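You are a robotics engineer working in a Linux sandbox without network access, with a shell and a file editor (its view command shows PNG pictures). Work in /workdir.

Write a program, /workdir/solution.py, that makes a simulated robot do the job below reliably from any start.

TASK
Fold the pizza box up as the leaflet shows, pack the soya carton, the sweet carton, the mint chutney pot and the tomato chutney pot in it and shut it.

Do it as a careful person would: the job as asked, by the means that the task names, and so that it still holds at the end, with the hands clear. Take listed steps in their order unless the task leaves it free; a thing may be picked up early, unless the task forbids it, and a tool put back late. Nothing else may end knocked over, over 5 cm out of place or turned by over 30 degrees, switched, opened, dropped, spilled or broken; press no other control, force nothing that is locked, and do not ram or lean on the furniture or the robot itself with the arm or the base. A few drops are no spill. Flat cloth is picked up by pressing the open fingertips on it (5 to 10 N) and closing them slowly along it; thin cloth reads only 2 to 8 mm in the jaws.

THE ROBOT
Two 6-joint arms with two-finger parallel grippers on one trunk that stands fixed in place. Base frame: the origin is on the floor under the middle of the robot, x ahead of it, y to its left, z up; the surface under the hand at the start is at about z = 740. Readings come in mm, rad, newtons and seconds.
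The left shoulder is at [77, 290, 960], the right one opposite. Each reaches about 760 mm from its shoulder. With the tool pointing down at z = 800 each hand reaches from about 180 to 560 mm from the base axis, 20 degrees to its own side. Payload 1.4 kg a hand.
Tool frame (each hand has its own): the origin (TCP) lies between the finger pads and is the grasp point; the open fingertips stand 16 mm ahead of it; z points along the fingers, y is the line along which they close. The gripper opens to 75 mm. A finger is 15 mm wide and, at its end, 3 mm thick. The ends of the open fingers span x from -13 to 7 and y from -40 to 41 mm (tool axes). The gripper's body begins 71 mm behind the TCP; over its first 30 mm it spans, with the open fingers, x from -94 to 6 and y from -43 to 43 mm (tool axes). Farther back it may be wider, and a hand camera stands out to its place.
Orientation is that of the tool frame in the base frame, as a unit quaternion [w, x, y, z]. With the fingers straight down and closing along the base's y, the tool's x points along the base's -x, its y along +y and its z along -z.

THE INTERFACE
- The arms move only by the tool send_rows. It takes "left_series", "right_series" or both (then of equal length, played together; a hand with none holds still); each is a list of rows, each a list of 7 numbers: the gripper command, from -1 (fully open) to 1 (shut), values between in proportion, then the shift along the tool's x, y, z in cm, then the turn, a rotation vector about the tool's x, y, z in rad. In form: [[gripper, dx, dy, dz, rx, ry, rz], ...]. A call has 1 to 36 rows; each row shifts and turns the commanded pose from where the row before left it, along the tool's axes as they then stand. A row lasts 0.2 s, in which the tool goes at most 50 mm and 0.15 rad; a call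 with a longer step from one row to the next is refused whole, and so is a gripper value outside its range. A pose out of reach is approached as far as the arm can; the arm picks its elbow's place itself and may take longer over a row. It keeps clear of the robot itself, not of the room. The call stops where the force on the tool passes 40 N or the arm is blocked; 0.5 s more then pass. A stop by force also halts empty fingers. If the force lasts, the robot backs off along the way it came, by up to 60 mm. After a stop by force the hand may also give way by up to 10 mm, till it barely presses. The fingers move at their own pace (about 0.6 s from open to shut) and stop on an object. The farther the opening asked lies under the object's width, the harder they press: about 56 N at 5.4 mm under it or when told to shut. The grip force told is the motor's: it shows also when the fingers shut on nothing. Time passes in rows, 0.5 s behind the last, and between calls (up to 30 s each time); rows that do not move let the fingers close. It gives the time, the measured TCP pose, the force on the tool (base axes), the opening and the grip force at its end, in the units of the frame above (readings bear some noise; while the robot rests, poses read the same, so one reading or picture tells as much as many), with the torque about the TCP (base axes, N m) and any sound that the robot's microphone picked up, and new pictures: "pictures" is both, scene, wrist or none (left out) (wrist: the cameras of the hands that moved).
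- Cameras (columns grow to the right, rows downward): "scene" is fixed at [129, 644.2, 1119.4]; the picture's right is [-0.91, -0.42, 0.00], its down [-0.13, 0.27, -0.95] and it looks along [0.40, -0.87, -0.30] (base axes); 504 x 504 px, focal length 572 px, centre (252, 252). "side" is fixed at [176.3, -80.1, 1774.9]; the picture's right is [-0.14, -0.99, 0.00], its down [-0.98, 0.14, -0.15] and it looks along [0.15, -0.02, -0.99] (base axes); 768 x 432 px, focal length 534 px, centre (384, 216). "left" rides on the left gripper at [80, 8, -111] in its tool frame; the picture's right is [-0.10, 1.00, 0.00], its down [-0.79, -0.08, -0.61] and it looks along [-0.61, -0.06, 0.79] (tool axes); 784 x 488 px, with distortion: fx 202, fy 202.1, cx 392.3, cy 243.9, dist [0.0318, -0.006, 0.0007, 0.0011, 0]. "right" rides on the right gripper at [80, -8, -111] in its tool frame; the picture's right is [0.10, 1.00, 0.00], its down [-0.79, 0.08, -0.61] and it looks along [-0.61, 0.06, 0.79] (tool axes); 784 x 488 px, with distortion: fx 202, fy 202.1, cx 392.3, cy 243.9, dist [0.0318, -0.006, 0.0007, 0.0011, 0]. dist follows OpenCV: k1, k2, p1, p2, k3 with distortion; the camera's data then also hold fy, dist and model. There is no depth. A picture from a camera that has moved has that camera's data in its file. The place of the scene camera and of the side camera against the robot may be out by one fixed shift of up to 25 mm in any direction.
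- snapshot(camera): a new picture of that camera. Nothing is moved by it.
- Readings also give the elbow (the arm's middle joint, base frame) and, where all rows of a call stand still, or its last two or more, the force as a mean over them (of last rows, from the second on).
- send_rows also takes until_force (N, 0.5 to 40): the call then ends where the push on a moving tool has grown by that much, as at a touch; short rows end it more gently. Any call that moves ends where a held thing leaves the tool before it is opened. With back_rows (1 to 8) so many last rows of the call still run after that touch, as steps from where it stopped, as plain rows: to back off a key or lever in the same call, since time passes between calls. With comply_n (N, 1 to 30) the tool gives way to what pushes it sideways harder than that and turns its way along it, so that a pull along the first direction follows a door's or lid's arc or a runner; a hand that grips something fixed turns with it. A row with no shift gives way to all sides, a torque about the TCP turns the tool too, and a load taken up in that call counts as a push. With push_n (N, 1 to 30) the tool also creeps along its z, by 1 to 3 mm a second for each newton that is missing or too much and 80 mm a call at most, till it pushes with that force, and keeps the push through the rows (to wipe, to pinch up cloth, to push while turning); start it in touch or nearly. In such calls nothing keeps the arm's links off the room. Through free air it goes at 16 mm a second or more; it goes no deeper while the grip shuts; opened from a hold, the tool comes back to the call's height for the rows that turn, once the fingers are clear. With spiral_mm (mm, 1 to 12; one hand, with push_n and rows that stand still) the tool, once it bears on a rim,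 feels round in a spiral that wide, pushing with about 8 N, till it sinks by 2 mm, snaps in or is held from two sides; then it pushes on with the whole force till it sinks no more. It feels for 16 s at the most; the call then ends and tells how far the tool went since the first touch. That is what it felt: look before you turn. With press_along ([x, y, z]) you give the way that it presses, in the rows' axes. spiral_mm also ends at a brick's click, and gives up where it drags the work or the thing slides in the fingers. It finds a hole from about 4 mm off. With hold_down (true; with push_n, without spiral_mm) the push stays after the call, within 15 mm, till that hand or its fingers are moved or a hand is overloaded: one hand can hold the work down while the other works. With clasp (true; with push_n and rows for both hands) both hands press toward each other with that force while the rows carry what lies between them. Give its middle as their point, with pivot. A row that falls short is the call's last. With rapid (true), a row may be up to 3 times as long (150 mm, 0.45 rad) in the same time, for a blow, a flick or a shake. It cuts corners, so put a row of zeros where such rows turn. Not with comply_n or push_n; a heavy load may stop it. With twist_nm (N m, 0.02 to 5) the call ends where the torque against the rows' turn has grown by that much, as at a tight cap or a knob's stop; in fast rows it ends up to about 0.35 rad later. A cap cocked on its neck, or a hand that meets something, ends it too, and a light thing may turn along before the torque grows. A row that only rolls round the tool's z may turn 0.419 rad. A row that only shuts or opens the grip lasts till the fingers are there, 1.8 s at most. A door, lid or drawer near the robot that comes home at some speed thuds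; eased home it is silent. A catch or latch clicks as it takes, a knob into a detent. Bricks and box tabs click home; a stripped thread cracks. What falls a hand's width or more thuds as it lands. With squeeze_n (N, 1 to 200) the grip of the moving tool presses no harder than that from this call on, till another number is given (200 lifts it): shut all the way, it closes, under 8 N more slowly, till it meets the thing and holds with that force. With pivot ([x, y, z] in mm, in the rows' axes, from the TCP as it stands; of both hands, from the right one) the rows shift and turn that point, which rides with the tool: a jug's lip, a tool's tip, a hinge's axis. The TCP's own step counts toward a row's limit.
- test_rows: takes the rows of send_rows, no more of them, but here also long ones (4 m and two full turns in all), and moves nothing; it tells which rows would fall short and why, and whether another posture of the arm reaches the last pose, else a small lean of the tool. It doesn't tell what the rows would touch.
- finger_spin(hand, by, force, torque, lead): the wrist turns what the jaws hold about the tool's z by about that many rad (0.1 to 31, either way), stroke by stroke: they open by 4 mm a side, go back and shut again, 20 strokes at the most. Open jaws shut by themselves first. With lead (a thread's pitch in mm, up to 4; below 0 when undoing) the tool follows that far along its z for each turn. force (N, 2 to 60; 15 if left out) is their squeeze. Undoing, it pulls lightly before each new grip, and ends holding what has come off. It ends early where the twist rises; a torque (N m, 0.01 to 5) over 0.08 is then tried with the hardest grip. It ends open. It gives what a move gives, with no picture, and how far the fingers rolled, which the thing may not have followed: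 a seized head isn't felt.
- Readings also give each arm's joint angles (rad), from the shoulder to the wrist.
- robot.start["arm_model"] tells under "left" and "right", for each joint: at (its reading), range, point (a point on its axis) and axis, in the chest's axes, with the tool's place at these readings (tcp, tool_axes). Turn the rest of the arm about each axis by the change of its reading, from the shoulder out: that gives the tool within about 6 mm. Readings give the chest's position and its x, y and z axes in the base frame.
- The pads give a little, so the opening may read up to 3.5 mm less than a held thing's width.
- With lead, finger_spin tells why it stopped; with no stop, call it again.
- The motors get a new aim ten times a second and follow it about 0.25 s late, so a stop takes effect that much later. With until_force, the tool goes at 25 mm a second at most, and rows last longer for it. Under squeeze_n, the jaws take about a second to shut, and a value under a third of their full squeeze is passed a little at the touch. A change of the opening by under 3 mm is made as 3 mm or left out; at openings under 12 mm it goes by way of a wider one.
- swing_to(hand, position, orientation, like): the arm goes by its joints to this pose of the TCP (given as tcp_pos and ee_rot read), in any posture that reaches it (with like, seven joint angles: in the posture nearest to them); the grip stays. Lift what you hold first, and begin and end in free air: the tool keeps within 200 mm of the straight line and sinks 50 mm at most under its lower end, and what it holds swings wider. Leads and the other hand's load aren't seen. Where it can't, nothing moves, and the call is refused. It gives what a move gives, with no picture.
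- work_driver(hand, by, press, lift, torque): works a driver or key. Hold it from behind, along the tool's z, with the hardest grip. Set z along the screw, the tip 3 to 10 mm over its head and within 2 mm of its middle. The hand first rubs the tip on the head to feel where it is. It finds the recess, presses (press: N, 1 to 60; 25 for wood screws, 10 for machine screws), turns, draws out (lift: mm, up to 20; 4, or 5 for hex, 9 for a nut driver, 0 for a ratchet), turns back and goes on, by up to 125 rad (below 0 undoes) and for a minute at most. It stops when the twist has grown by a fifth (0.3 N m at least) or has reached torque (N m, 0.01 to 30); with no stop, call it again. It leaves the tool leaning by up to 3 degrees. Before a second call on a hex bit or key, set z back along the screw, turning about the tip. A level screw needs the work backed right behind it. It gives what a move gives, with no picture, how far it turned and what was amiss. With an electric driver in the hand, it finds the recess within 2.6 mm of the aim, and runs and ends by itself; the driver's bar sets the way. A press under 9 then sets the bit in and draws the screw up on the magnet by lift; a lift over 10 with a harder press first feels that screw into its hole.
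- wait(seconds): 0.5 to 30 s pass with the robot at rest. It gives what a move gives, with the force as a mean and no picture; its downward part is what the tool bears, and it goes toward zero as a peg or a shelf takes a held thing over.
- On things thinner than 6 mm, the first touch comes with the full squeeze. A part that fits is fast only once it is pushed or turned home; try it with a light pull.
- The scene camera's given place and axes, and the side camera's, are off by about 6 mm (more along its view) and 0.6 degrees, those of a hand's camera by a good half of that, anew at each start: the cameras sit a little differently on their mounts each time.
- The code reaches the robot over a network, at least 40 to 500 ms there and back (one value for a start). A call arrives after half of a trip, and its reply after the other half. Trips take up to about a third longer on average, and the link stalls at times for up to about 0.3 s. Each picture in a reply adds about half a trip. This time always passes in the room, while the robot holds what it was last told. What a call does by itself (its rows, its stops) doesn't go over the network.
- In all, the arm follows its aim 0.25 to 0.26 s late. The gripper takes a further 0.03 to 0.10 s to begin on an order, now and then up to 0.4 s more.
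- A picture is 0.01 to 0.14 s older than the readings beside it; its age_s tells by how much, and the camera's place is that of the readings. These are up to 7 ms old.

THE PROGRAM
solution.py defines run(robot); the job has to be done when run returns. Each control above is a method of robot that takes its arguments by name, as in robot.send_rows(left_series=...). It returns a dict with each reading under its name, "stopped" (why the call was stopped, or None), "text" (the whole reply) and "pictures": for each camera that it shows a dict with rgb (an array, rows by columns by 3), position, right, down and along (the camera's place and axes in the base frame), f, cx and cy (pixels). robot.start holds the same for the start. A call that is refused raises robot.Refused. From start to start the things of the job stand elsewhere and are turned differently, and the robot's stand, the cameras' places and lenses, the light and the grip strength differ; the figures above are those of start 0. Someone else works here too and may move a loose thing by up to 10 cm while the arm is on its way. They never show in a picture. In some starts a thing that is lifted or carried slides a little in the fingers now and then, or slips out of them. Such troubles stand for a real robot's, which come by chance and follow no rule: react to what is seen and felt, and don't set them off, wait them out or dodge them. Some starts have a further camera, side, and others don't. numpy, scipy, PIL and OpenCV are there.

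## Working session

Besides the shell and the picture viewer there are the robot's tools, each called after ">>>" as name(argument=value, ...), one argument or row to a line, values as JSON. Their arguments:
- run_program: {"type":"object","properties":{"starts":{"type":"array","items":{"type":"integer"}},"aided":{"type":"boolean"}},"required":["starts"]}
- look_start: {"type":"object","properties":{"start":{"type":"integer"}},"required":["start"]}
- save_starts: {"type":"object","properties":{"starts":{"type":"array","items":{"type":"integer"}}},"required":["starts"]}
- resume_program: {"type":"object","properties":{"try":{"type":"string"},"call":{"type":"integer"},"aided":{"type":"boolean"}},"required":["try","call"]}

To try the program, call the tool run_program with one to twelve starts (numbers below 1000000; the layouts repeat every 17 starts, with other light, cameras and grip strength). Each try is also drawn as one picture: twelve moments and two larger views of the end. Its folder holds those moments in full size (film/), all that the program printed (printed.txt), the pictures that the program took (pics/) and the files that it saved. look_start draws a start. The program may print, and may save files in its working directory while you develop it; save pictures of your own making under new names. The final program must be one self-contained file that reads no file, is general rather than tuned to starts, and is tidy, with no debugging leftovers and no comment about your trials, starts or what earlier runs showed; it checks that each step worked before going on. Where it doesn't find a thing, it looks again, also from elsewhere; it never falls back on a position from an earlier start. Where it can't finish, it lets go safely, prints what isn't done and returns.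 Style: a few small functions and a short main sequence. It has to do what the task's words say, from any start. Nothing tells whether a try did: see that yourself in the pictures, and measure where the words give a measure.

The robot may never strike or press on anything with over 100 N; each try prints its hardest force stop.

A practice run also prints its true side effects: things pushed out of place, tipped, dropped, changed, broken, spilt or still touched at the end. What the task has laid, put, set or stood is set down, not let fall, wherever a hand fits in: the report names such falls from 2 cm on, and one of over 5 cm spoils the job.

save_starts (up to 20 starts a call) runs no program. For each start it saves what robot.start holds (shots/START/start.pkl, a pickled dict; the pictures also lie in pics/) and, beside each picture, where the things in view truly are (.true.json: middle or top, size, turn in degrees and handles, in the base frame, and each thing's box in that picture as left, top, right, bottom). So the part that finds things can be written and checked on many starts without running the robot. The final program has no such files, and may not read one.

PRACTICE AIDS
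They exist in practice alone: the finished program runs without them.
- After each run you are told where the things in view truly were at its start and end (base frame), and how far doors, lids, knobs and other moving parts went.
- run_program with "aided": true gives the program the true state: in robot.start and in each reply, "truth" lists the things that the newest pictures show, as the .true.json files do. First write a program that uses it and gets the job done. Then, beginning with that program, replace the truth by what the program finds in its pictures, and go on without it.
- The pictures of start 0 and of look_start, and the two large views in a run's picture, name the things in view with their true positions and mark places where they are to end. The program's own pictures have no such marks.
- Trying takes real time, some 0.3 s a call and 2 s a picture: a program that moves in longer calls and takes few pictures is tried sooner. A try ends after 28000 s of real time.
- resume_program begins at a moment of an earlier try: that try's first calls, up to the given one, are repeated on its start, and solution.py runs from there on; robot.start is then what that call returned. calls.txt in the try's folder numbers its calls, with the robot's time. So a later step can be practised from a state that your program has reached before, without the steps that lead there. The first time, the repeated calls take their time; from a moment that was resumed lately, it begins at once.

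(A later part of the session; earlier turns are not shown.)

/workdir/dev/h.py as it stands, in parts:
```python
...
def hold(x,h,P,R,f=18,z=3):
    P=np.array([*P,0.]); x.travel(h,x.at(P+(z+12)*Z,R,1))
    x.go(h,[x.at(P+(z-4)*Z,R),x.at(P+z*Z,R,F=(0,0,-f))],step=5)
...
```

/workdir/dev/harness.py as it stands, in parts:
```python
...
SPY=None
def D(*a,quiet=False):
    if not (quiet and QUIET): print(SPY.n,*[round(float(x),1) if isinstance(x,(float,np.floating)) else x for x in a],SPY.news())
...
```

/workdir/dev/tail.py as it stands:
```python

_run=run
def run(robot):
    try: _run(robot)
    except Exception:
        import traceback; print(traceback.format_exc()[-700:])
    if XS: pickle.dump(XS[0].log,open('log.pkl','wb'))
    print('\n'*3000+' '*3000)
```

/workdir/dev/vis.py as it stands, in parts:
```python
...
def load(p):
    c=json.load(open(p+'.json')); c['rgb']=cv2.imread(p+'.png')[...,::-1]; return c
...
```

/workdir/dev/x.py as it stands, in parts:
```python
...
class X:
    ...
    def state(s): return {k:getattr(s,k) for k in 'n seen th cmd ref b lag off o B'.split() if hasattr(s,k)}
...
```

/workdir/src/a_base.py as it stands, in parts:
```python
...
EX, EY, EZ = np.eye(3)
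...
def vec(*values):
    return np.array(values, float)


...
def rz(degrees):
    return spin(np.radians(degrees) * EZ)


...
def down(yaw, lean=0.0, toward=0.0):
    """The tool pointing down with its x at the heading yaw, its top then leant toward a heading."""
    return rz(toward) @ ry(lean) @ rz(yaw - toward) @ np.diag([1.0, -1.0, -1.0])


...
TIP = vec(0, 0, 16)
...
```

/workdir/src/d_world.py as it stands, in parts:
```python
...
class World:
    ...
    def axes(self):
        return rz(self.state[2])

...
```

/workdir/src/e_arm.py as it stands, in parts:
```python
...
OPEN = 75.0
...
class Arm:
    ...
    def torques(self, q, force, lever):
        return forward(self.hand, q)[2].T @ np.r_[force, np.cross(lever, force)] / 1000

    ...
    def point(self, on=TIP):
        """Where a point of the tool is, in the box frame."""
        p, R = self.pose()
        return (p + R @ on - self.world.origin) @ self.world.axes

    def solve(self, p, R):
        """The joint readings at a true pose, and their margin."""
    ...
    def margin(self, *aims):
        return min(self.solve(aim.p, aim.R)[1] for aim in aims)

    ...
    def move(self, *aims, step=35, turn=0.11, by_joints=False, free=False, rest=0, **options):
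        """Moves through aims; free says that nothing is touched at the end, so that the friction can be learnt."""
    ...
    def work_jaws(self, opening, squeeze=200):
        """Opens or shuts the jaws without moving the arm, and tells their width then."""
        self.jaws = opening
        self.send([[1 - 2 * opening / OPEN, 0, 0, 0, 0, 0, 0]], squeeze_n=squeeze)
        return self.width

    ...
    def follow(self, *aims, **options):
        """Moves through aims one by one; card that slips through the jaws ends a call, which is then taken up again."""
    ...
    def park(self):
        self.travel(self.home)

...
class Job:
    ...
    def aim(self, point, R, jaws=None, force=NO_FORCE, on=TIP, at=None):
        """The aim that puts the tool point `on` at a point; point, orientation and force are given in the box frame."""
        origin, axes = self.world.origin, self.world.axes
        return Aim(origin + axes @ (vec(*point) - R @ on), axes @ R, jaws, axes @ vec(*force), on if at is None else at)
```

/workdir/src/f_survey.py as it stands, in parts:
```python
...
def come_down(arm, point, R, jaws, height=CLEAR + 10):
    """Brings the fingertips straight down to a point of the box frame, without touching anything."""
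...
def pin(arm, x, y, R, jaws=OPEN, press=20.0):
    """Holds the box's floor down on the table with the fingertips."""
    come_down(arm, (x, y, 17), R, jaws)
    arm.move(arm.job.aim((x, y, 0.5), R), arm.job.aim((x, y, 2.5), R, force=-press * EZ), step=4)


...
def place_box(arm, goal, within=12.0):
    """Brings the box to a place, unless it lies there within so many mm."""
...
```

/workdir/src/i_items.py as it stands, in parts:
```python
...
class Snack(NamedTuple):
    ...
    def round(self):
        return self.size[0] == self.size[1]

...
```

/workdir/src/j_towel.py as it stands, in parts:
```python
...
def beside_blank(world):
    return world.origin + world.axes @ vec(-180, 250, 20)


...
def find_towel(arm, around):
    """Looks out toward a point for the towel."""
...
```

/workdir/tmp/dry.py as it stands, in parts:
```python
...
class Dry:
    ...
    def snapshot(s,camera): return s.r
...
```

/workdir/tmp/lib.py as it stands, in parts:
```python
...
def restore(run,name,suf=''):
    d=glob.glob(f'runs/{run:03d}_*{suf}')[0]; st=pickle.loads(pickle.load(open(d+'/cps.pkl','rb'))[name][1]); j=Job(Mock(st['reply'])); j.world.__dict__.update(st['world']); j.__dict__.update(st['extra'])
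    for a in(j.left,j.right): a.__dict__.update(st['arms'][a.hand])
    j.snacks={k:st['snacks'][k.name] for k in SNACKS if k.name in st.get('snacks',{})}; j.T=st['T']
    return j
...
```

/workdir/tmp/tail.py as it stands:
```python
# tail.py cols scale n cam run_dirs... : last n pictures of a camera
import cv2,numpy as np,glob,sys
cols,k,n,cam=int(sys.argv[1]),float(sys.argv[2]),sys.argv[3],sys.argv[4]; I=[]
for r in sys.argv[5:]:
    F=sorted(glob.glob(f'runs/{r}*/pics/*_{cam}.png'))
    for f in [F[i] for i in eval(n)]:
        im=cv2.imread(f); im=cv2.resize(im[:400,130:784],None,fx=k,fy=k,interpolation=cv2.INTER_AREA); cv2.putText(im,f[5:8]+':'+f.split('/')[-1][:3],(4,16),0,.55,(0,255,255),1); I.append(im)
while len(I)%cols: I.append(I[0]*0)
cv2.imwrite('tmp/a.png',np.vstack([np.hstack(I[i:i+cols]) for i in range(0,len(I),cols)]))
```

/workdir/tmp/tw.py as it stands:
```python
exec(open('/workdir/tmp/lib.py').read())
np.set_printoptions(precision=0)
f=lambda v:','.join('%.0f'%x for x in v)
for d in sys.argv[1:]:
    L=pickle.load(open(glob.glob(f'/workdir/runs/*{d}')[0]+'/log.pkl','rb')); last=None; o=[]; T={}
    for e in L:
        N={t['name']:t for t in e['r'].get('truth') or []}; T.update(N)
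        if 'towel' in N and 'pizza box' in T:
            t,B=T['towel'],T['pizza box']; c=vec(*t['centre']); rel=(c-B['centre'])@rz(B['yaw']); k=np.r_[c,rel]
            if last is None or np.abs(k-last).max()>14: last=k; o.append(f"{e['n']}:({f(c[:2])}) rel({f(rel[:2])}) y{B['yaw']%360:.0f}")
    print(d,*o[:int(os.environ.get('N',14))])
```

```bash
cd /workdir && for r in 103_start14; do grep -v '^\s*$' runs/$r/printed.txt | cut -c1-130; done; sed -n 1,200p src/a_base.py | grep -n "def down" -A8; cat src/g_fold.py
```

```text
43 towel [ 540.8 -354.8  760. ] 2499 [555.0, -357.0, 761.0] 
48 g [-179.7  272.    14. ] 0.5 
55 grip 1.8 
56 pull 2 [  2.   2. -12.] [-4.  1.  1.] [ 0. -1. 24.] 1.8 [563.0, -383.0, 755.0]  back=1
57 pull 2 [  9.  -0. -18.] [-6.  1.  1.] [ 2. -2. 23.] 1.8 [578.0, -407.0, 754.0] 
58 pull 2 [ 22. -20. -30.] [-8.  6.  2.] [ 2. -1. 22.] 1.8 [579.0, -421.0, 751.0] 
59 pull 6 [ 22. -13. -29.] [-12.   8.   2.] [ 2. -3. 21.] 1.8 [582.0, -426.0, 751.0]  box(373,-93,0,183,0)
60 pull 10 [ 15.  -5. -24.] [-11.   7.   0.] [ 3. -2. 22.] 1.4 [590.0, -432.0, 752.0]  box(375,-95,0,185,0)
61 pull 6 [ 19. -30. -32.] [-16.  12.   4.] [ 2. -2. 21.] 1.4 [591.0, -446.0, 751.0] 
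  ## stopped 62 row 2 (left hand): the force on the tool passed its limit at 40 N (the readings
65 fin  box(387,-114,0,190,0)
EXC Stopped('stopped in row 2 (left hand): the force on the tool passed its limit at 40 N (the readings are from after the stop); 
65 end t=177 
62:def down(yaw, lean=0.0, toward=0.0):
63-    """The tool pointing down with its x at the heading yaw, its top then leant toward a heading."""
64-    return rz(toward) @ ry(lean) @ rz(yaw - toward) @ np.diag([1.0, -1.0, -1.0])
65-
66-
67-# ---------------------------------------------------------------- kinematics
68-
69-SIDE = {'left': 1.0, 'right': -1.0}
70-LIMITS = np.array([[-2.58, 3.02], [-1.53, 2.05], [0.30, 3.05], [-1.535, 1.535], [0.04, 3.10], [-2.059, 2.059]])


# ---------------------------------------------------------------- creasing

# For each level crease: x and y where one hand holds the card down, where along the crease the other lifts and where it folds,
# the angle that it folds to and the least angle that the panel may spring back to. The flap keeps enough spring to hold the lid shut.
BENDS = {'side-': (15, -42, 65, 30, 147, 74.5), 'side+': (-5, -42, 65, 30, 147, 74.5), 'wing-': (24, 176, 282, 244, 165, 87),
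         'wing+': (-35, 156, 280, 225, 168, 89.5), 'flap': (25, 188, -24, -24, 146, 70)}


class Straddle:
    """A hand over a level crease, with its inner finger over the card and its outer finger at the panel's edge.

    Places are given by how far they lie outside the crease and above the table. A positive lean raises the outer finger;
    the pitch leans the hand along the crease, away from the other hand.
    """

    def __init__(self, arm, crease, along, pitch):
        panel = PANELS[crease]
        self.arm, self.out, self.length = arm, panel.out, (panel.outline @ panel.out[:2]).max() - panel.at
        self.hinge = panel.at * panel.out + along * np.abs(np.cross(panel.out, EZ))
        self.pitch = pitch * abs(panel.out[0])
        self.sense = min((1, -1), key=lambda s: abs(arm.solve(*arm.job.aim(self.hinge, down(heading(self.out) + 90 * s))[:2])[0][5]))

    def aim(self, finger, out, up, lean, width, push=(0, 0), jaws=None):
        """The aim that has the tip of the outer (1) or inner (-1) finger at a place and pushes outward and upward with it."""
        across = rz(heading(self.out))
        R = across @ ry(-lean) @ across.T @ down(heading(self.out) + 90 * self.sense, self.pitch, 90)
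        corner = TIP + vec(6 * np.sign(R[1, 0] * self.pitch), finger * self.sense * width / 2, 0)
        return self.arm.job.aim(self.hinge + out * self.out + up * EZ, R, jaws or width, push[0] * self.out + push[1] * EZ, corner)

    def station(self, angle, push=0.0, gap=0.0, climb=0.0):
        """The aim of the outer finger that holds the panel at an angle: by its edge, and from upright on by its face."""
        (s, c), radius = sincos(angle), self.length - 12
        lean, width = np.interp(angle, (40, 160), (-6, 0)), np.interp(angle, (30, 90, 160), (60, 40, 30))
        if angle > 90:
            return self.aim(1, radius * c + 1.5 * s + gap, radius * s + 1.5 * (1 - c), lean, width, push * vec(-s, c) + climb * vec(c, s))
        rise = np.interp(angle, (12, 30, 90), (-0.2, 0.3, 0.1))
        return self.aim(1, self.length * c + gap, max(1.5, self.length * s - 12), lean, width, (-push, push * rise + climb))

    def contact(self):
        """The angle at which the outer finger holds the panel, and how much nearer the crease than meant its tip lies."""
        tip = self.arm.point(self.arm.at) - self.hinge
        out, up = tip @ self.out, tip[2]
        if out < 0:
            return heading((out, up - 3)) % 360, self.length - 12 - np.hypot(out, up - 3)
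        angle = np.degrees(np.arccos(min(out / self.length, 0.95)))
        return angle, self.length * sincos(angle)[0] - 12 - up

    def descend(self, aim):
        high = aim._replace(p=vec(*aim.p[:2], TABLE + CLEAR + 20))
        self.arm.travel(high, height=0, squeeze_n=200)
        self.arm.settle(high, 4)
        self.arm.move(aim, step=15, free=True)
        self.arm.settle(aim, 2)

    def lift_edge(self):
        """Stands on the inner finger, takes the flat panel's edge with the very tip of the outer one and leans over with it.

        Tells whether the edge went so far that it stays clear of the table.
        """
        def stand(lean, drag, jaws=self.length - 6):
            return self.aim(-1, foot, 2.5, lean, max(jaws, arm.width - 1), (-drag, -23), jaws)

        arm, foot = self.arm, self.length + 7 - OPEN
        self.descend(self.aim(-1, foot, 9, 1, OPEN))
        arm.move(self.aim(-1, foot, 0.5, 1, OPEN), stand(1, 2, OPEN), stand(-4.3, 2, OPEN), step=4)
        arm.follow(stand(-4.3, 5), squeeze_n=8, rest=3)
        arm.follow(stand(-2, 7), turn=0.01)
        for lean, turn in ((1, 0.015), (18, 0.06), (27, 0.07)):
            arm.follow(stand(lean, 7.5), turn=turn, squeeze_n=12)
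            if arm.grip < 2:
                break
        D('edge', lean, arm.width, arm.grip)  #dev
        arm.follow(stand(min(lean, 8), 0, OPEN), self.aim(-1, foot, 12, 2, OPEN), squeeze_n=200)
        return lean > 20

    def fold_over(self, rest, peak):
        """Sweeps a raised panel upright, presses it on step by step to the peak angle and lets it spring back."""
        arm, start, push = self.arm, max(12, rest - 15), 3.5
        self.descend(self.station(start, gap=9).shifted(3 * EZ))
        arm.move(self.station(start, gap=6), *(self.station(angle, 5 if rest < 40 else np.interp(angle - rest, (0, 30), (0, 3)))
                                               for angle in np.arange(start, max(rest + 25, 75), 10)), step=5)
        angle, low = self.contact()
        trace = [round(angle), round(low)]  #dev
        for _ in range(14):
            if angle > peak - 3 or push > 12:
                break
            arm.move(self.station(min(angle + 18, peak), push, climb=np.clip(0.12 * low, -1.5, 2.5)), step=6)
            before, (angle, low) = angle, self.contact()
            push += 1.5 * (angle < before + 7)
            trace += [round(angle), round(low)]  #dev
        D('peak', *[f'{a}/{b}' for a, b in zip(trace[::2], trace[1::2])], push)  #dev
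        arm.move(*map(self.station, np.linspace(angle, min(angle, 75), 5)), self.aim(1, 20, CLEAR, 0, 48), step=12, free=True)


def bend(holder, folder, crease, place):
    """Lifts a flat panel's edge and folds the panel over, with the card held down, till it stays up."""
    world, (x, y, lift_at, fold_at, peak, least) = folder.world, BENDS[crease]
    for _ in range(6):
        rest = world.angle(crease)
        if rest > least:
            return
        if off(world.state[:3], place) > 24:
            holder.park()
            place_box(folder, place)
        lifter, sweeper = Straddle(folder, crease, lift_at, 0), Straddle(folder, crease, fold_at, 28)
        folder.travel(sweeper.station(90).shifted(vec(0, -40, 70)), height=0)
        pin(holder, x, y, down(-80, 47, -70) if PANELS[crease].parent == 'lid' else rx(34) @ down(0, 10), 0, 20)
        world.expect(crease, 10, 5)
        if rest > 20 or any(lifter.lift_edge() for _ in range(2)):
            world.expect(crease, 58, 24)
            sweeper.fold_over(rest, peak)
            peak, least = min(peak + 4, 171), least - 1.5
        unpin(holder)
        look(folder, sweeper.aim(1, -10, 100, 0, OPEN))
    raise Stuck(f'the {crease} panel does not stay up')
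```

```bash
cd /workdir && python3 - <<'EOF'
import glob,pickle
for s in (8,14,25,31,9,26):
    for d in sorted(glob.glob(f'runs/*_start{s}')):
        try: c=pickle.load(open(d+'/cps.pkl','rb')); print(d,{k:v[0] for k,v in c.items()})
        except Exception as e: print(d,'-')
EOF
cat src/h_two.py
```

```text
runs/075_start8 {'s0': 51, 'end': 294}
runs/081_start8 {'s0': 94, 'end': 94}
runs/084_start8 {'s0': 51, 'm61': 61, 's1': 94, 's2': 210, 's3': 301, 's4': 341, 's5': 385, 'm453': 453, 'm555': 555, 'm588': 588, 'm711': 711, 'end': 711}
runs/086_start8 {'a': 65, 'b': 66, 'end': 71}
runs/089_start8 {'c': 70, 'end': 79}
runs/090_start8 {'end': 72}
runs/102_start8 {'end': 98}
runs/078_start14 {'s0': 32, 'm163': 163, 's1': 260, 's2': 340, 'm391': 391, 'm432': 432, 'm482': 482, 'm520': 520, 'end': 520}
runs/081_start14 {'s0': 51, 'end': 51}
runs/084_start14 {'s0': 35, 's1': 67, 'm103': 103, 'm213': 213, 's2': 248, 's3': 336, 's4': 369, 's5': 411, 'm425': 425, 'm466': 466, 'm473': 473, 'm480': 480, 'end': 480}
runs/085_start14 {'a': 42, 'b': 43, 'end': 70}
runs/087_start14 {'c': 47, 'end': 63}
runs/088_start14 {'c': 47, 'end': 67}
runs/091_start14 {'end': 61}
runs/100_start14 {'end': 75}
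runs/101_start14 {'end': 79}
runs/103_start14 {'end': 65}
runs/082_start25 {'s0': 49, 's1': 49, 's2': 159, 'm251': 251, 'm285': 285, 's3': 313, 's4': 346, 's5': 384, 'm420': 420, 'm470': 470, 'end': 473}
runs/082_start31 {'s0': 32, 's1': 34, 's2': 140, 's3': 238, 's4': 278, 'm327': 327, 'end': 327}
runs/083_start31 {'s0': 36, 's1': 89, 's2': 219, 's3': 301, 'm337': 337, 's4': 372, 'm438': 438, 'm476': 476, 'm519': 519, 'm558': 558, 'end': 558}
# ---------------------------------------------------------------- folding with both hands

PACKING_PLACE = vec(365, -100, 182)     # x, y and heading of the box where both hands reach all of it
ROLLING_PLACE = vec(388, -180, 184)
WING = 86.0                             # the angle at which a wing both slips into the box and rubs on its side
HEEL = vec(-94, 0, -71)                 # the far lower edge of the gripper's body

# Stations of the hand that works the front: y and z of a fingertip, the lean, the jaws' width and the push along y and z.
RAISE = vec((-211, 5, 28, 75, 0, 0), (-208, 0, 28, 75, 1, -1.5), (-188, 0, 28, 75, 1.5, -1), (-188, 10, 28, 75, 2.5, 0.5),
            (-187, 24, 28, 75, 2.5, 1), (-179, 42, 28, 75, 2.5, 1), (-160, 56, 28, 75, 2.5, 1), (-136, 68, 28, 75, 2, 0.5),
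            (-112, 76, 28, 75, 2, 0), (-90, 78, 28, 75, 2, 0), (-125, 76, 28, 75, 0, 0), (-150, 125, 28, 75, 0, 0))
ROLL = vec((-190, 56, 26, 0, 0, 0), (-150, 58, 26, 0, 0, 0), (-128, 68, 26, 0, 1, 0), (-108, 75, 26, 10, 2, 0),
           (-88, 79, 24, 35, 3.5, 0), (-69, 78, 20, 60, 3.5, -1.5), (-55, 67, 15, 68, 2, -3), (-49, 51, 10, 68, 0, -4),
           (-53, 35, 6, 64, -1.5, -5), (-64, 23, 3, 56, -2.5, -5), (-74, 16, 1, 45, -3, -4), (-79, 14, 0, 24, -1, -2))
ROLL_AGAIN = vec((-140, 64, 50, 46, 0, 0), (-108, 69, 50, 46, 1.5, 0), (-88, 76, 50, 46, 3, 0), (-67, 77, 50, 46, 3.5, -1.5),
                 (-55, 67, 35, 50, 3, -3), (-49, 51, 20, 50, 2, -4), (-53, 35, 8, 46, 0, -5), (-64, 23, 3, 45, -2.5, -5), *ROLL[-2:])


def sweep_ear(arm, side, end):
    """Sweeps an ear round its upright crease, so far that it stays turned in and yet springs against the wall that rises."""
    job, R = arm.job, down(0, 22, 45 * end) if side < 0 else down(0, 18, 90 * end)
    way = [vec(side * (86.5 - 46 * s), end * (88.2 + 46 * c), 31 - 8 * max(c, 0)) for s, c in map(sincos, np.linspace(-50, 156, 17))]
    way[0] = way[0] + (10 * side * (side > 0), 8 * end, 0)
    come_down(arm, way[0], R, 0)
    arm.move(*(job.aim(station, R) for station in way[1:]), step=8)
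    for push in (0.7, 1.4, 2.1):
        if end * (arm.point() - way[-1])[1] > 2:
            arm.move(job.aim(way[-1], R, force=-push * end * EY))
    D('ear', arm.point() - way[-1])  #dev
    arm.move(*(job.aim(station, R) for station in way[-2:6:-1]), step=10)
    arm.move(job.aim(way[7] + 55 * EZ, R), step=15, free=True)


def pinch_side(arm, side, end, angle=87):
    """Pinches a side near the floor, leaning away from that end of the box; gives the aim that keeps the side upright."""
    y, lean = (-70, 35) if end > 0 else (50, 25)
    point, R = (87 * side, y, 10), ry((90 - angle) * side) @ down(-90 * end, lean, -90 * end)
    come_down(arm, (91 * side, y, 10), R, 62)
    arm.move(arm.job.aim(point, R, 30))
    if not 1 < arm.work_jaws(0, 30) < 6:
        raise Stuck('the side is not in the jaws')
    return arm.job.aim(point, R)


def turn_ear(holder, pusher, side, end):
    """One hand holds the box down by a side and keeps that upright; the other turns the side's ear."""
    hold = pinch_side(holder, side, end)
    holder.move(hold._replace(force=-12 * EZ))
    sweep_ear(pusher, side, end)
    holder.move(hold)
    holder.withdraw(45, TABLE + 100)


def front_stations(job, table, finger):
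    """The aims for a table of stations: finger is 1 for the fingertip nearer the lid, -1 for the other."""
    return [job.aim((60, y, z), rx(lean) @ down(0, np.interp(y, (-160, -80), (0, 5))), width, (0, *push), TIP - finger * width / 2 * EY)
            for y, z, lean, width, *push in table]


def reach_down(arm, aim):
    arm.travel(aim.shifted(60 * EZ), squeeze_n=200)
    arm.settle(aim.shifted(60 * EZ), 3)
    arm.move(aim, step=15, free=True)
    arm.settle(aim, 1.5)


def lift_front(holder, pusher):
    """One hand tips the box up by a side, so that a finger of the other gets under the front and can sweep it upright."""
    job, hold = holder.job, pinch_side(holder, 1, -1)
    way = front_stations(job, RAISE, -1)
    reach_down(pusher, way[0])
    tipped = Aim(hold.p + job.world.axes @ vec(0, 2, 17), job.world.axes @ rx(-3) @ ry(3) @ job.world.axes.T @ hold.R)
    holder.follow(tipped, step=5, free=True)
    holder.settle(tipped, 2)
    pusher.move(*way[1:3], step=7)
    D('under', pusher.point(pusher.at), holder.point())  #dev
    holder.follow(hold, hold._replace(force=-20 * EZ), step=4)
    D('down', pusher.point(pusher.at), holder.point())  #dev
    pusher.follow(*way[3:], step=7)
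    holder.follow(hold)
    holder.withdraw(45, TABLE + 100)


def roll_front(arm):
    """Pushes the front wall upright and rolls its top and inner wall over the ears, down into the box."""
    way = front_stations(arm.job, ROLL_AGAIN if arm.job.rolled else ROLL, 1)
    reach_down(arm, way[0])
    arm.job.rolled = True
    for crease, angle in (('front', 50), ('top', 40), ('inner', 35)):
        arm.world.expect(crease, angle, 15)
    for aim in way[1:]:
        if aim.force[2] > -2.5:
            arm.follow(aim, step=7)
        elif not arm.bear_down(aim, step=7):
            raise Stuck('the inner wall does not go down')
        D('roll', arm.point(arm.at)[1:], arm.force[2])  #dev


def pinch_roll(arm):
    """Closes the jaws over the rolled wall near its end, and tells whether its three layers lie between them."""
    aim = arm.job.aim((60, -88.2, 16), down(0, 5), 14)
    for _ in range(3):
        arm.follow(aim, step=7)
        if arm.point()[0] > 52:
            break
        aim = aim.shifted((60 - arm.point()[0]) * arm.world.axes[:, 0])
    for press in (2, 4, 6):
        if arm.work_jaws(0, 25 + 5 * press) < 11.5:
            break
        D('jam', arm.point(), arm.width, arm.grip)  #dev
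        arm.work_jaws(arm.width + 8)
        arm.follow(aim.shifted(-7 * EZ)._replace(jaws=None, force=-press * EZ))
    arm.work_jaws(0, 40)
    D('pinch', arm.point(), arm.width, arm.grip)  #dev
    return 6.5 < arm.width < 11.5 and arm.point()[2] < 30


def press_tabs(arm):
    """Pinches the rolled wall, which lines the tabs up, and leans the gripper's heel on it; as the pinch slackens they go home."""
    job, point = arm.job, vec(*arm.point()[:2], 17) + 3 * EX
    arm.work_jaws(11)
    arm.follow(job.aim(point + 5 * EZ, down(0, -22)), turn=0.05)
    for press in (21, 24, 26, 28):
        arm.follow(job.aim(point + 2 * EZ, down(0, -25), at=HEEL), step=3)
        arm.work_jaws(0, 30)
        arm.follow(job.aim(point, down(0, -25), force=-press * EZ, at=HEEL), step=3, squeeze_n=8)
        arm.work_jaws(12)
        D('press', press, arm.point(), vec(*job.reply['left_force']))  #dev
        if job.clicks:
            break
    arm.follow(job.aim(point + 5 * EZ, down(0, -22), 14), job.aim(point + 22 * EZ, down(0, -10), 45))
    arm.move(job.aim(point + 60 * EZ, down(0, 5), OPEN), step=15)


def pinch_wing(arm, side):
    """Pinches a wing, which leaves it leaning out a little; it is its rubbing on the side that keeps the lid shut."""
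    name, R = 'wing+' if side > 0 else 'wing-', down(90, (90 - WING) * side)
    come_down(arm, folded(name, vec(98 * side, 259, 0), {name: WING}), R, 45)
    if not 1 < arm.work_jaws(0, 20) < 6:
        raise Stuck('the wing is not in the jaws')
    arm.world.expect(name, WING, 3)
    D('wing', arm.width)  #dev
    return R


def lift_lid(holder, lifter):
    """Holds the floor down, sets both wings and swings the back wall upright, with the lid, by a wing that pivots in the jaws."""
    def station(back, lid):
        point = folded('wing+', vec(110, 252, 0), {'back': back, 'lid': lid, 'wing+': WING})
        return lifter.job.aim(point, rx(0.28 * back) @ R, on=vec(-7, 0, 4))

    pin(holder, -20, -22, rx(27) @ down(0, 8), 0, 16)
    pinch_wing(lifter, -1)
    lifter.withdraw(30)
    D('let go')  #dev
    R = pinch_wing(lifter, 1)
    lifter.move(*(station(back, 4) for back in (5, 15, 30, 45, 60, 75, 84)), step=15)
    D('up')  #dev
    lifter.move(*(station(back, -1) for back in (75, 60, 45, 33)), step=15)
    D('lifted', lifter.width)  #dev
    lifter.withdraw(30, lifter.pose()[0][2] + 60)
    lifter.move(Aim(*lifter.pose()).shifted(45 * lifter.world.axes[:, 0]))
    unpin(holder)


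def on_lid(job, back, lid, press=0.0):
    """The aim of shut fingers that push the lid from behind: by its far edge while it overhangs, then by its face."""
    R, angles = rx(-30) @ down(0, 12), {'back': back, 'lid': lid}
    if back + lid < 77:
        return job.aim(folded('lid', vec(0, 314.7, -HALF_CARD), angles), R, 0, on=vec(0, 13.8, -19))
    return job.aim(folded('lid', vec(0, 272, -HALF_CARD), angles), R, 0, -press * EZ, on=TIP + np.interp(lid, (30, 90), (3, 0)) * EY)


def tuck_lid(guide, pusher):
    """One hand swings the lid down; the other holds the front wall and, like a shoehorn, guides the flap in behind it."""
    job = guide.job
    come_down(guide, (15, -78, 60), rx(42) @ down(0, 10), 0, 90)
    guide.move(job.aim((15, -78, 48), rx(42) @ down(0, 10), force=-10 * EZ), step=4)
    pusher.travel(on_lid(job, 8, 5).shifted(job.world.axes @ vec(40, 50, 80)), height=0)
    pusher.move(on_lid(job, 8, 5).shifted(job.world.axes @ vec(0, 30, 0)), free=True)
    pusher.move(*(on_lid(job, back, 8) for back in np.linspace(8, 91, 7)), step=20)
    for lids in ((20, 35), (48,), (61,)):
        pusher.move(*(on_lid(job, 90, lid) for lid in lids), step=10)
        if guide.point()[2] < 38:
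            pusher.move(on_lid(job, 80, 8), step=20)
            raise Stuck('a wing does not slip into the box')
    D('lid', pusher.point())  #dev
    guide.move(job.aim((15, -74, 50), rx(18) @ down(0, 10), force=-2 * EZ), turn=0.05)
    D('horn', guide.point())  #dev
    pusher.move(*(on_lid(job, 90, lid) for lid in (68, 75, 82)), step=7)
    tucked = pusher.point()[2] < 82
    D('lid', pusher.point())  #dev
    if not tucked:
        pusher.move(on_lid(job, 90, 55), step=10)
    guide.move(Aim(*guide.pose()), *(job.aim(point, rx(25) @ down(0, 10)) for point in ((15, -92, 90), (15, -135, 110))), step=10)
    D('horn out')  #dev
    if tucked:
        pusher.move(on_lid(job, 90, 87), on_lid(job, 90, 90, 3), step=5)
        D('pressed', pusher.point())  #dev
    unpin(pusher)
```

```bash
cd /workdir && cat > dev/x1.py <<'EOF'
def experiment(j):
    W=j.world; arm=j.right; found=find_towel(j.right, beside_blank(j.world))
    RL=down(-60, 42, -60); P=vec(-30,20,2.5); pin(j.left, -30, 20, RL, press=22)
    g=(found-W.origin)@W.axes+vec(0,10,-6)
    R=max([down(a,l,b) for a in(45,60,75) for l in(35,42,48) for b in(-30,0,30)],key=lambda R:min(0.1,arm.margin(j.aim(g+90*EZ,R),j.aim(g,R)))+min(0.1,arm.margin(j.aim(g+vec(-50,90,0),R),j.aim(g+vec(-20,230,0),R))))
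    come_down(arm,g,R,OPEN,90); D('grip',arm.work_jaws(0,200)); F=2; way=rz(115)@EX; far=40
    try:
      for i in range(26):
          a=j.aim(g+(far+15)*way+(24+F)*EZ,R,force=F*way)
          if arm.margin(a)<0.02 or F>26 or far>230: D('quit'); break
          if F>4: j.left.move(j.aim(vec(*j.left.point()[:2],2.5),RL,force=-24*EZ-min(F-2,10)*way))
          arm.follow(a,step=8,rest=10*(F>6),pictures='wrist')
          before,far=far,(arm.point()-g)@way
          D('pull',F,round(far),vec(*j.reply['right_force']).round(),vec(*j.reply['left_force']).round(),j.left.point().round())
          F=F+2 if far<before+3 else F-2*(far>before+15)*(F>2)
    finally:
      SPY.snapshot(camera='left'); SPY.snapshot(camera='right'); D('fin')
EOF
./mk x1 85:a 86:a
```

```text
085_start14 42
086_start8 65
```

>>> resume_program(
  try="086_start8",
  call=65,
  aided=true,
)

```text
start 8: the program ran to its end; ended at 234 s after 38 calls; force stops 1, the hardest at 40 N; side effects: checked towel was pushed out of place; snack box is still touched; checked towel is still touched; picture: runs/104_start8/film.png
truly, at the start (base frame, mm): pizza box middle [426.0, -42.0, 742.0], turned -135.0 degrees; soya carton middle [509.0, 363.0, 764.0], turned -18.0 degrees; pizza box inside top [427.0, -44.0, 743.0], turned -135.0 degrees; sweet carton middle [534.0, 438.0, 760.0], turned -18.0 degrees; mint chutney pot middle [461.0, 218.0, 763.0], turned -19.0 degrees; tomato chutney pot middle [484.0, 289.0, 763.0], turned -18.0 degrees; pizza box right front ear middle [264.0, -39.0, 742.0], turned to 0.0 degrees (shut 90.0, open 0.0); pizza box front wall middle [343.0, 40.0, 742.0], turned to 0.0 degrees (shut 90.0, open 0.0); pizza box wall top middle [323.0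, 60.0, 742.0], turned to 0.0 degrees (shut 90.0, open 0.0); pizza box inner wall middle [303.0, 80.0, 742.0], turned to 0.0 degrees (shut 90.0, open 0.0); pizza box right side middle [347.0, -122.0, 741.0], turned to 0.0 degrees (shut 90.0, open 0.0); pizza box left front ear middle [421.0, 119.0, 742.0], turned to 0.0 degrees (shut 90.0, open 0.0); pizza box left side middle [504.0, 37.0, 742.0], turned to -0.0 degrees (shut 90.0, open 0.0); pizza box right back ear middle [429.0, -203.0, 742.0], turned to 0.1 degrees (shut 90.0, open 0.0); snack board middle [497.0, 327.0, 744.0], turned -18.0 degrees; pizza box back wall middle [508.0, -125.0, 742.0], turned to 0.1 degrees (shut 90.0, open 0.0)
truly, at the end (base frame, mm): pizza box middle [380.0, -117.0, 741.0], turned -162.0 degrees; soya carton middle [509.0, 363.0, 764.0], turned -18.0 degrees; pizza box inside top [380.0, -119.0, 743.0], turned -162.0 degrees; sweet carton middle [534.0, 438.0, 760.0], turned -18.0 degrees; mint chutney pot middle [461.0, 218.0, 763.0], turned -19.0 degrees; tomato chutney pot middle [484.0, 289.0, 763.0], turned -18.0 degrees; towel middle [572.0, -465.0, 755.0], its own corners [[572.0, -500.0, 741.0], [489.0, -520.0, 741.0], [489.0, -554.0, 746.0], [689.0, -402.0, 741.0]], 24% lying open; pizza box left side middle [486.0, -83.0, 742.0], turned to 0.1 degrees (shut 90.0, open 0.0); pizza box front wall middle [344.0, -6.0, 742.0], turned to 0.0 degrees (shut 90.0, open 0.0); pizza box lid flap middle [482.0, -436.0, 755.0], turned to -0.6 degrees (shut 90.0, open 0.0); pizza box back wall middle [415.0, -228.0, 742.0], turned to 2.1 degrees (shut 90.0, open 0.0); pizza box right side middle [273.0, -151.0, 742.0], turned to 0.2 degrees (shut 90.0, open 0.0); pizza box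 wall top middle [335.0, 21.0, 742.0], turned to -0.0 degrees (shut 90.0, open 0.0); pizza box left front ear middle [450.0, 29.0, 742.0], turned to 0.1 degrees (shut 90.0, open 0.0); pizza box left back ear middle [521.0, -194.0, 742.0], turned to 0.9 degrees (shut 90.0, open 0.0); pizza box inner wall middle [327.0, 48.0, 742.0], turned to -0.0 degrees (shut 90.0, open 0.0)
truly, parts that move: pizza box right front ear turns from 90 (shut) to 0 (open) degrees: 0 at the start, 0 to 0 on the way, 0 at the end; pizza box front wall turns from 90 (shut) to 0 (open) degrees: 0 at the start, 0 to 0.1 on the way, 0 at the end; pizza box wall top turns from 90 (shut) to 0 (open) degrees: 0 at the start, 0 to 0 on the way, -0 at the end; pizza box inner wall turns from 90 (shut) to 0 (open) degrees: 0 at the start, 0 to 0 on the way, -0 at the end; pizza box right side turns from 90 (shut) to 0 (open) degrees: 0 at the start, 0 to 0.2 on the way, 0.2 at the end; pizza box left front ear turns from 90 (shut) to 0 (open) degrees: 0 at the start, 0 to 0.1 on the way, 0.1 at the end; pizza box left side turns from 90 (shut) to 0 (open) degrees: -0 at the start, -0 to 0.1 on the way, 0.1 at the end; pizza box right back ear turns from 90 (shut) to 0 (open) degrees: 0.1 at the start, 0.1 to 0.3 on the way, 0.3 at the end
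```

```bash
cd /workdir && for r in 104_start8; do grep -v '^\s*$' runs/$r/printed.txt | cut -c1-130; done; python3 tmp/tail.py 3 0.7 "[-9,-5,-1]" right 104
```

```text
66 towel [ 523.1 -419.9  760. ] 2321 [537.0, -428.0, 758.0] 
83 grip 1.7  lid=-0
84 pull 2 46 [-6.  3.  1.] [ 0. -0. 23.] [-28.  27.   9.] 
85 pull 2 51 [-7.  2.  1.] [ 1.  0. 22.] [-28.  27.   9.] 
86 pull 2 55 [-5.  2.  1.] [ 0.  0. 23.] [-28.  27.   9.] 
87 pull 2 58 [-5.  2.  0.] [ 1. -1. 22.] [-28.  27.   9.] 
88 pull 4 68 [-7.  2.  0.] [ 0.  0. 23.] [-28.  27.   9.] 
89 pull 4 72 [-8.  5.  2.] [ 0. -1. 22.] [-28.  27.   9.] 
90 pull 4 74 [-10.   4.   1.] [-0. -1. 22.] [-28.  27.   9.] 
92 pull 6 77 [-4.  4.  0.] [ 0.  2. 22.] [-27.  27.   7.]  back=1
94 pull 8 80 [-7.  6.  1.] [ 1. -0. 21.] [-28.  27.   8.]  box(366,-93,0,192,0)
96 pull 10 86 [-9.  8. -1.] [ 3. -2. 19.] [-28.  28.   8.]  back=2 box(367,-95,0,193,0)
98 pull 10 88 [-9.  7.  1.] [ 2. -2. 20.] [-28.  28.   8.] 
  ## stopped 100 row 2 (left hand): the force on the tool passed its limit at 40 N (the readings
103 fin  box(380,-117,0,198,0)
EXC Stopped('stopped in row 2 (left hand): the force on the tool passed its limit at 40 N (the readings are from after the stop); 
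103 end t=233 
```

View /workdir/tmp/a.png

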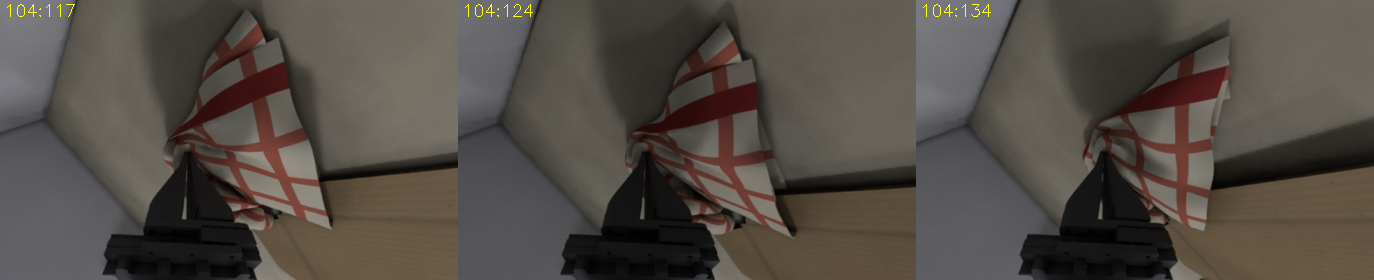

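```bash
cd /workdir && cat tmp/lib.py | head -30; python3 - <<'EOF'
exec(open('/workdir/tmp/lib.py').read())
j=restore(84,'s2','start8'); W=j.world; print(W.state[:3], j.towel)
for place in (vec(392,-180,184),vec(365,-100,184)):
  W.state[:3]=place
  for lean in (35,45,52):
    a=j.aim((-87,-60,25),down(-90,lean,-90)); q,m=j.left.solve(a.p,a.R); print('L',lean,round(m,2),(j.left.torques(q,W.axes@vec(0,-10,0),a.R@TIP)).round(2),(j.left.torques(q,W.axes@vec(0,0,10),a.R@TIP)).round(2))
  for R in ((60,45,-30),(90,45,90),(60,45,60),(30,45,30),(-90,45,-90),(-60,45,-60)):
    a=j.aim((-100,430,5),down(*R)); q,m=j.right.solve(a.p,a.R); print('R',R,round(m,2),(j.right.torques(q,W.axes@vec(0,10,0),a.R@TIP)).round(2),(j.right.torques(q,W.axes@vec(0,0,-10),a.R@TIP)).round(2))
EOF
python3 tmp/tw.py 084_start8 | tail -20;  python3 tmp/tw.py 084_start14 | tail -20
```

```text
import glob,json,pickle,time,sys,os
os.chdir('/workdir')
for f in sorted(glob.glob('/workdir/src/[a-z]_*.py')): exec(compile(open(f).read(),f,'exec'))
np.set_printoptions(precision=1,suppress=True,linewidth=170)
def load(p):
    c=json.load(open(p+'.json')); c['rgb']=np.ascontiguousarray(cv2.imread(p+'.png')[...,::-1]); return c
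def draw(W,pic,pose=None):
    im=np.ascontiguousarray(pic['rgb'][...,::-1]); pose=pose or W.camera_at_box(pic,W.state)
    for u in project(pic,pose,silhouette(W.angles,pose[0])[2]):
        if np.isfinite(u).all(): cv2.circle(im,tuple((u*8).round().astype(int)),5,(255,0,0),-1,cv2.LINE_AA,3)
    return im
def D(*a,**k): pass
def check_hands(*a): pass
class Mock:
    def __init__(s,r): s.start=r
def restore(run,name,suf=''):
    d=glob.glob(f'runs/{run:03d}_*{suf}')[0]; st=pickle.loads(pickle.load(open(d+'/cps.pkl','rb'))[name][1]); j=Job(Mock(st['reply'])); j.world.__dict__.update(st['world']); j.__dict__.update(st['extra'])
    for a in(j.left,j.right): a.__dict__.update(st['arms'][a.hand])
    j.snacks={k:st['snacks'][k.name] for k in SNACKS if k.name in st.get('snacks',{})}; j.T=st['T']
    return j
NEW=set()
def true_item(s): return ''
[ 393.3 -185.3  184.8] [ 739.9 -227.4  760. ]
L 35 0.2 [-3.9  1.3  2.   1.6  1.1 -0. ] [ 0.  -5.7 -3.3 -0.8 -0.5  0. ]
L 45 0.4 [-3.9  1.2  2.1  1.4  1.  -0. ] [ 0.  -5.6 -3.4 -1.1 -0.6  0. ]
L 52 0.52 [-3.9  1.2  2.1  1.3  0.8 -0. ] [ 0.  -5.6 -3.4 -1.2 -0.7  0. ]
R (60, 45, -30) 0.47 [-4.5 -1.1 -2.  -0.9  1.4 -0.2] [ 0.   5.4  3.4  1.9 -0.3  0.3]
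R (90, 45, 90) -0.86 [-3.5 -1.5 -1.5 -1.6  1.   0. ] [ 0.   4.1  1.4 -1.1  0.5 -0. ]
R (60, 45, 60) -0.43 [-4.  -1.6 -1.6 -1.7  1.  -0.2] [ 0.   4.7  2.1 -0.5  0.8  0. ]
R (30, 45, 30) 0.15 [-4.5 -1.5 -2.2 -1.7  1.3 -0.4] [0.  5.4 2.9 0.4 0.9 0. ]
R (-90, 45, -90) 0.41 [-4.6 -0.9 -1.5 -1.   1.2  0. ] [ 0.   5.4  3.1  0.8 -0.8 -0. ]
R (-60, 45, -60) 0.77 [-4.5 -1.1 -1.9 -1.1  1.3 -0.2] [ 0.   5.4  3.4  1.4 -0.4 -0. ]
L 35 0.64 [-3.7  1.2  2.2  1.5  1.2 -0. ] [ 0.  -4.9 -2.9 -0.8 -0.5  0. ]
L 45 0.82 [-3.7  1.1  2.1  1.2  1.1 -0. ] [ 0.  -4.9 -3.  -1.  -0.7  0. ]
L 52 0.8 [-3.7  1.   2.   1.1  1.  -0. ] [ 0.  -4.9 -3.  -1.1 -0.8  0. ]
R (60, 45, -30) 0.58 [-4.3 -0.8 -1.6 -0.7  1.4 -0.2] [ 0.   4.7  2.9  1.8 -0.4  0.3]
R (90, 45, 90) -0.37 [-3.8 -1.4 -1.4 -1.4  1.1  0. ] [ 0.   4.2  1.5 -1.   0.6 -0. ]
R (60, 45, 60) 0.09 [-4.3 -1.4 -1.9 -1.6  1.1 -0.2] [ 0.   4.7  2.1 -0.3  0.9  0. ]
R (30, 45, 30) 0.67 [-4.3 -1.4 -2.5 -1.5  1.4 -0.4] [0.  4.7 2.6 0.6 0.8 0. ]
R (-90, 45, -90) 0.72 [-4.3 -0.7 -1.2 -0.7  1.4  0. ] [ 0.   4.7  2.7  0.6 -0.9 -0. ]
R (-60, 45, -60) 1.07 [-4.3 -0.8 -1.6 -0.8  1.4 -0.2] [ 0.   4.8  3.   1.3 -0.5 -0. ]
084_start8 11:(751,-218) rel(-105,354) y225 16:(686,-354) rel(-121,341) y214 22:(606,-482) rel(-122,336) y199 40:(583,-472) rel(-121,347) y194 59:(640,-448) rel(-125,362) y202 60:(700,-310) rel(-137,325) y219 86:(742,-269) rel(-124,345) y229 87:(746,-253) rel(-125,343) y231 103:(685,-397) rel(-145,321) y213 113:(571,-489) rel(-143,322) y194 384:(555,-429) rel(-142,349) y186 409:(531,-432) rel(-138,341) y182 458:(518,-435) rel(-155,331) y177 478:(532,-437) rel(-140,343) y182
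084_start14 11:(698,-264) rel(-153,283) y209 14:(598,-386) rel(-165,247) y187 44:(655,-378) rel(-166,284) y197 45:(662,-294) rel(-166,235) y204 59:(719,-286) rel(-161,287) y214 60:(698,-263) rel(-156,256) y214 73:(635,-337) rel(-200,205) y197 261:(618,-340) rel(-198,218) y190 340:(615,-345) rel(-195,198) y186 410:(610,-325) rel(-196,258) y187 424:(567,-331) rel(-149,126) y188 426:(568,-333) rel(-150,111) y188 428:(568,-331) rel(-150,141) y188 431:(568,-330) rel(-150,78) y188
```

```bash
cd /workdir && cat > dev/x1.py <<'EOF'
def experiment(j):
    W=j.world; arm=j.right; j.__dict__.setdefault('table_edge',262)
    place_box(j.right, vec(365,-110,184)); j.right.park()
    found=find_towel(j.right, beside_blank(j.world))
    RL=down(-90,45,-90); come_down(j.left,(-91,-40,16),RL,62); hold=j.aim((-87,-40,16),RL); j.left.move(hold._replace(jaws=30)); D('side',j.left.work_jaws(0,200))
    g=(found-W.origin)@W.axes+vec(0,10,-6); R=down(60,45,-30)
    come_down(arm,g,R,OPEN,90); D('grip',g,arm.work_jaws(0,200)); F=2; way=rz(100)@EX; far=40
    try:
      for i in range(22):
          a=j.aim(g+(far+12)*way+24*EZ,R,force=F*way)
          if arm.margin(a)<0.02 or F>27 or far>230: D('quit'); break
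          if F>4: j.left.follow(hold._replace(force=-F*W.axes@way-4*EZ))
          arm.follow(a,step=8,rest=10*(F>10),pictures='wrist' if F>10 else 'none')
          before,far=far,(arm.point()-g)@way
          D('pull',F,round(far),round(arm.point()[2]),vec(*j.reply['right_force']).round(),vec(*j.reply['left_force']).round(),j.left.point().round(),arm.width)
          F=F+3 if far<before+8 else F-3*(far>before+15)*(F>2)
    finally:
      SPY.snapshot(camera='left'); SPY.snapshot(camera='right'); D('fin')
EOF
./mk x1 84:s2:8 84:s2:14
```

```text
084_start8 210
084_start14 248
```

>>> resume_program(
  try="084_start8",
  call=210,
  aided=true,
)

```text
start 8: the program ran to its end; ended at 554 s after 56 calls; force stops 2, the hardest at 40 N; side effects: checked towel was pushed out of place; snack box left side is still touched; picture: runs/105_start8/film.png
truly, at the start (base frame, mm): pizza box middle [426.0, -42.0, 742.0], turned -135.0 degrees; soya carton middle [509.0, 363.0, 764.0], turned -18.0 degrees; pizza box inside top [427.0, -44.0, 743.0], turned -135.0 degrees; sweet carton middle [534.0, 438.0, 760.0], turned -18.0 degrees; mint chutney pot middle [461.0, 218.0, 763.0], turned -19.0 degrees; tomato chutney pot middle [484.0, 289.0, 763.0], turned -18.0 degrees; pizza box right front ear middle [264.0, -39.0, 742.0], turned to 0.0 degrees (shut 90.0, open 0.0); pizza box front wall middle [343.0, 40.0, 742.0], turned to 0.0 degrees (shut 90.0, open 0.0); pizza box wall top middle [323.0, 60.0, 742.0], turned to 0.0 degrees (shut 90.0, open 0.0); pizza box inner wall middle [303.0, 80.0, 742.0], turned to 0.0 degrees (shut 90.0, open 0.0); pizza box right side middle [347.0, -122.0, 741.0], turned to 0.0 degrees (shut 90.0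, open 0.0); pizza box left front ear middle [421.0, 119.0, 742.0], turned to 0.0 degrees (shut 90.0, open 0.0); pizza box left side middle [504.0, 37.0, 742.0], turned to -0.0 degrees (shut 90.0, open 0.0); pizza box right back ear middle [429.0, -203.0, 742.0], turned to 0.1 degrees (shut 90.0, open 0.0); snack board middle [497.0, 327.0, 744.0], turned -18.0 degrees; pizza box back wall middle [508.0, -125.0, 742.0], turned to 0.1 degrees (shut 90.0, open 0.0)
truly, at the end (base frame, mm): pizza box middle [365.0, -78.0, 742.0], turned -170.0 degrees; soya carton middle [509.0, 363.0, 764.0], turned -18.0 degrees; pizza box inside top [365.0, -80.0, 743.0], turned -170.0 degrees; sweet carton middle [534.0, 438.0, 760.0], turned -18.0 degrees; mint chutney pot middle [461.0, 218.0, 763.0], turned -19.0 degrees; tomato chutney pot middle [484.0, 289.0, 763.0], turned -18.0 degrees; pizza box left side middle [452.0, -62.0, 767.0], turned to 85.1 degrees (shut 90.0, open 0.0); pizza box left front ear middle [432.0, 53.0, 766.0], turned to -0.9 degrees (shut 90.0, open 0.0); pizza box front wall middle [344.0, 37.0, 742.0], turned to 0.8 degrees (shut 90.0, open 0.0); pizza box wall top middle [339.0, 65.0, 742.0], turned to -0.0 degrees (shut 90.0, open 0.0); pizza box inner wall middle [334.0, 92.0, 743.0], turned to 0.0 degrees (shut 90.0, open 0.0); pizza box left back ear middle [473.0, -177.0, 766.0], turned to -0.9 degrees (shut 90.0, open 0.0); pizza box right side middle [275.0, -94.0, 766.0], turned to 77.6 degrees (shut 90.0, open 0.0); pizza box right front ear middle [253.0, 21.0, 766.0], turned to -0.9 degrees (shut 90.0, open 0.0); pizza box back wall middle [386.0, -193.0, 742.0], turned to 0.2 degrees (shut 90.0, open 0.0); towel middle [563.0, -422.0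, 754.0], its own corners [[647.0, -494.0, 759.0], [538.0, -527.0, 741.0], [532.0, -513.0, 746.0], [639.0, -299.0, 741.0]], 33% lying open
truly, parts that move: pizza box right front ear turns from 90 (shut) to 0 (open) degrees: 0 at the start, -11.2 to 0.1 on the way, -0.9 at the end; pizza box front wall turns from 90 (shut) to 0 (open) degrees: 0 at the start, 0 to 1.1 on the way, 0.8 at the end; pizza box wall top turns from 90 (shut) to 0 (open) degrees: 0 at the start, 0 to 0 on the way, -0 at the end; pizza box inner wall turns from 90 (shut) to 0 (open) degrees: 0 at the start, 0 to 0 on the way, 0 at the end; pizza box right side turns from 90 (shut) to 0 (open) degrees: 0 at the start, 0 to 140.1 on the way, 77.6 at the end; pizza box left front ear turns from 90 (shut) to 0 (open) degrees: 0 at the start, -10.5 to 0.1 on the way, -0.9 at the end; pizza box left side turns from 90 (shut) to 0 (open) degrees: -0 at the start, -0.3 to 139.9 on the way, 85.1 at the end; pizza box right back ear turns from 90 (shut) to 0 (open) degrees: 0.1 at the start, -11.2 to 0.3 on the way, -0.9 at the end
```

```bash
cd /workdir && for r in 105_start8; do grep -v '^\s*$' runs/$r/printed.txt | cut -c1-130; done; python3 tmp/tail.py 3 0.7 "[-9,-5,-1]" right 105
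```

```text
223 look 228/228 [ 364.  -113.1  185.2]  box(376,-111,0,186,0)
225 towel [ 544.8 -447.9  760. ] 2963 [559.0, -444.0, 757.0] 
231 side 2.0  side-=90 box(374,-111,1,187,0)
239 grip [-149.9  359.7   14. ] 0.0 
240 pull 2 54 38 [-0.  0. -1.] [ 2. -2. -0.] [-86. -41.  15.] 0.0 
241 pull 2 65 25 [-4.  2.  2.] [ 3. -1.  0.] [-86. -41.  15.] 0.0 
242 pull 2 76 23 [-4.  1.  2.] [ 2. -1. -0.] [-86. -41.  15.] 0.0 
243 pull 2 88 24 [-4.  3.  2.] [ 4. -1.  0.] [-86. -41.  15.] 0.0 
244 pull 2 100 23 [-4.  2.  2.] [ 3. -1.  0.] [-86. -41.  15.] 0.0 
245 pull 2 112 23 [-3.  2.  2.] [ 2. -0.  0.] [-86. -41.  15.] 0.0 
246 pull 2 124 24 [-2.  2.  1.] [ 3. -2. -0.] [-86. -41.  15.] 0.0 
247 pull 2 136 24 [-4.  2.  1.] [ 2. -1. -0.] [-86. -41.  15.] 0.0 
248 pull 2 148 23 [-4.  3.  2.] [ 3. -1. -0.] [-86. -41.  15.] 0.0 
249 pull 2 153 20 [-8.  9.  3.] [ 2. -2.  0.] [-86. -41.  15.] 0.0 
251 pull 5 157 18 [-4. 12.  1.] [ 2. -4.  3.] [-89. -42.  15.] 0.0 
253 pull 8 160 18 [-7. 17.  0.] [ 2. -4.  6.] [-86. -50.  15.] 0.0  side-=88 box(371,-104,0,188,0)
255 pull 11 165 17 [-5. 20. -0.] [ 3. -6.  8.] [-86. -53.  16.] 0.0  box(371,-100,1,188,0)
257 pull 14 170 17 [-6. 25. -1.] [ 2. -6.  9.] [-86. -59.  16.] 0.0  side-=87 box(370,-95,1,188,0)
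259 pull 17 175 16 [-4. 29. -3.] [ 3. -5. 10.] [-84. -68.  16.] 0.0  side-=85 box(367,-86,1,189,0)
261 pull 20 180 17 [-6. 33. -4.] [ 3. -7. 13.] [-84. -70.  16.] 0.0  box(367,-84,1,189,0)
  ## stopped 263 row 3 (right hand): the force on the tool passed its limit at 40 N (the reading
266 fin  front=1 box(365,-78,1,190,0)
EXC Stopped('stopped in row 3 (right hand): the force on the tool passed its limit at 40 N (the readings are from after the stop);
266 end t=554 Traceback (most recent call last):
  File "/workdir/tmp/tail.py", line 6, in <module>
    for f in [F[i] for i in eval(n)]:
              ~^^^
IndexError: list index out of range
```

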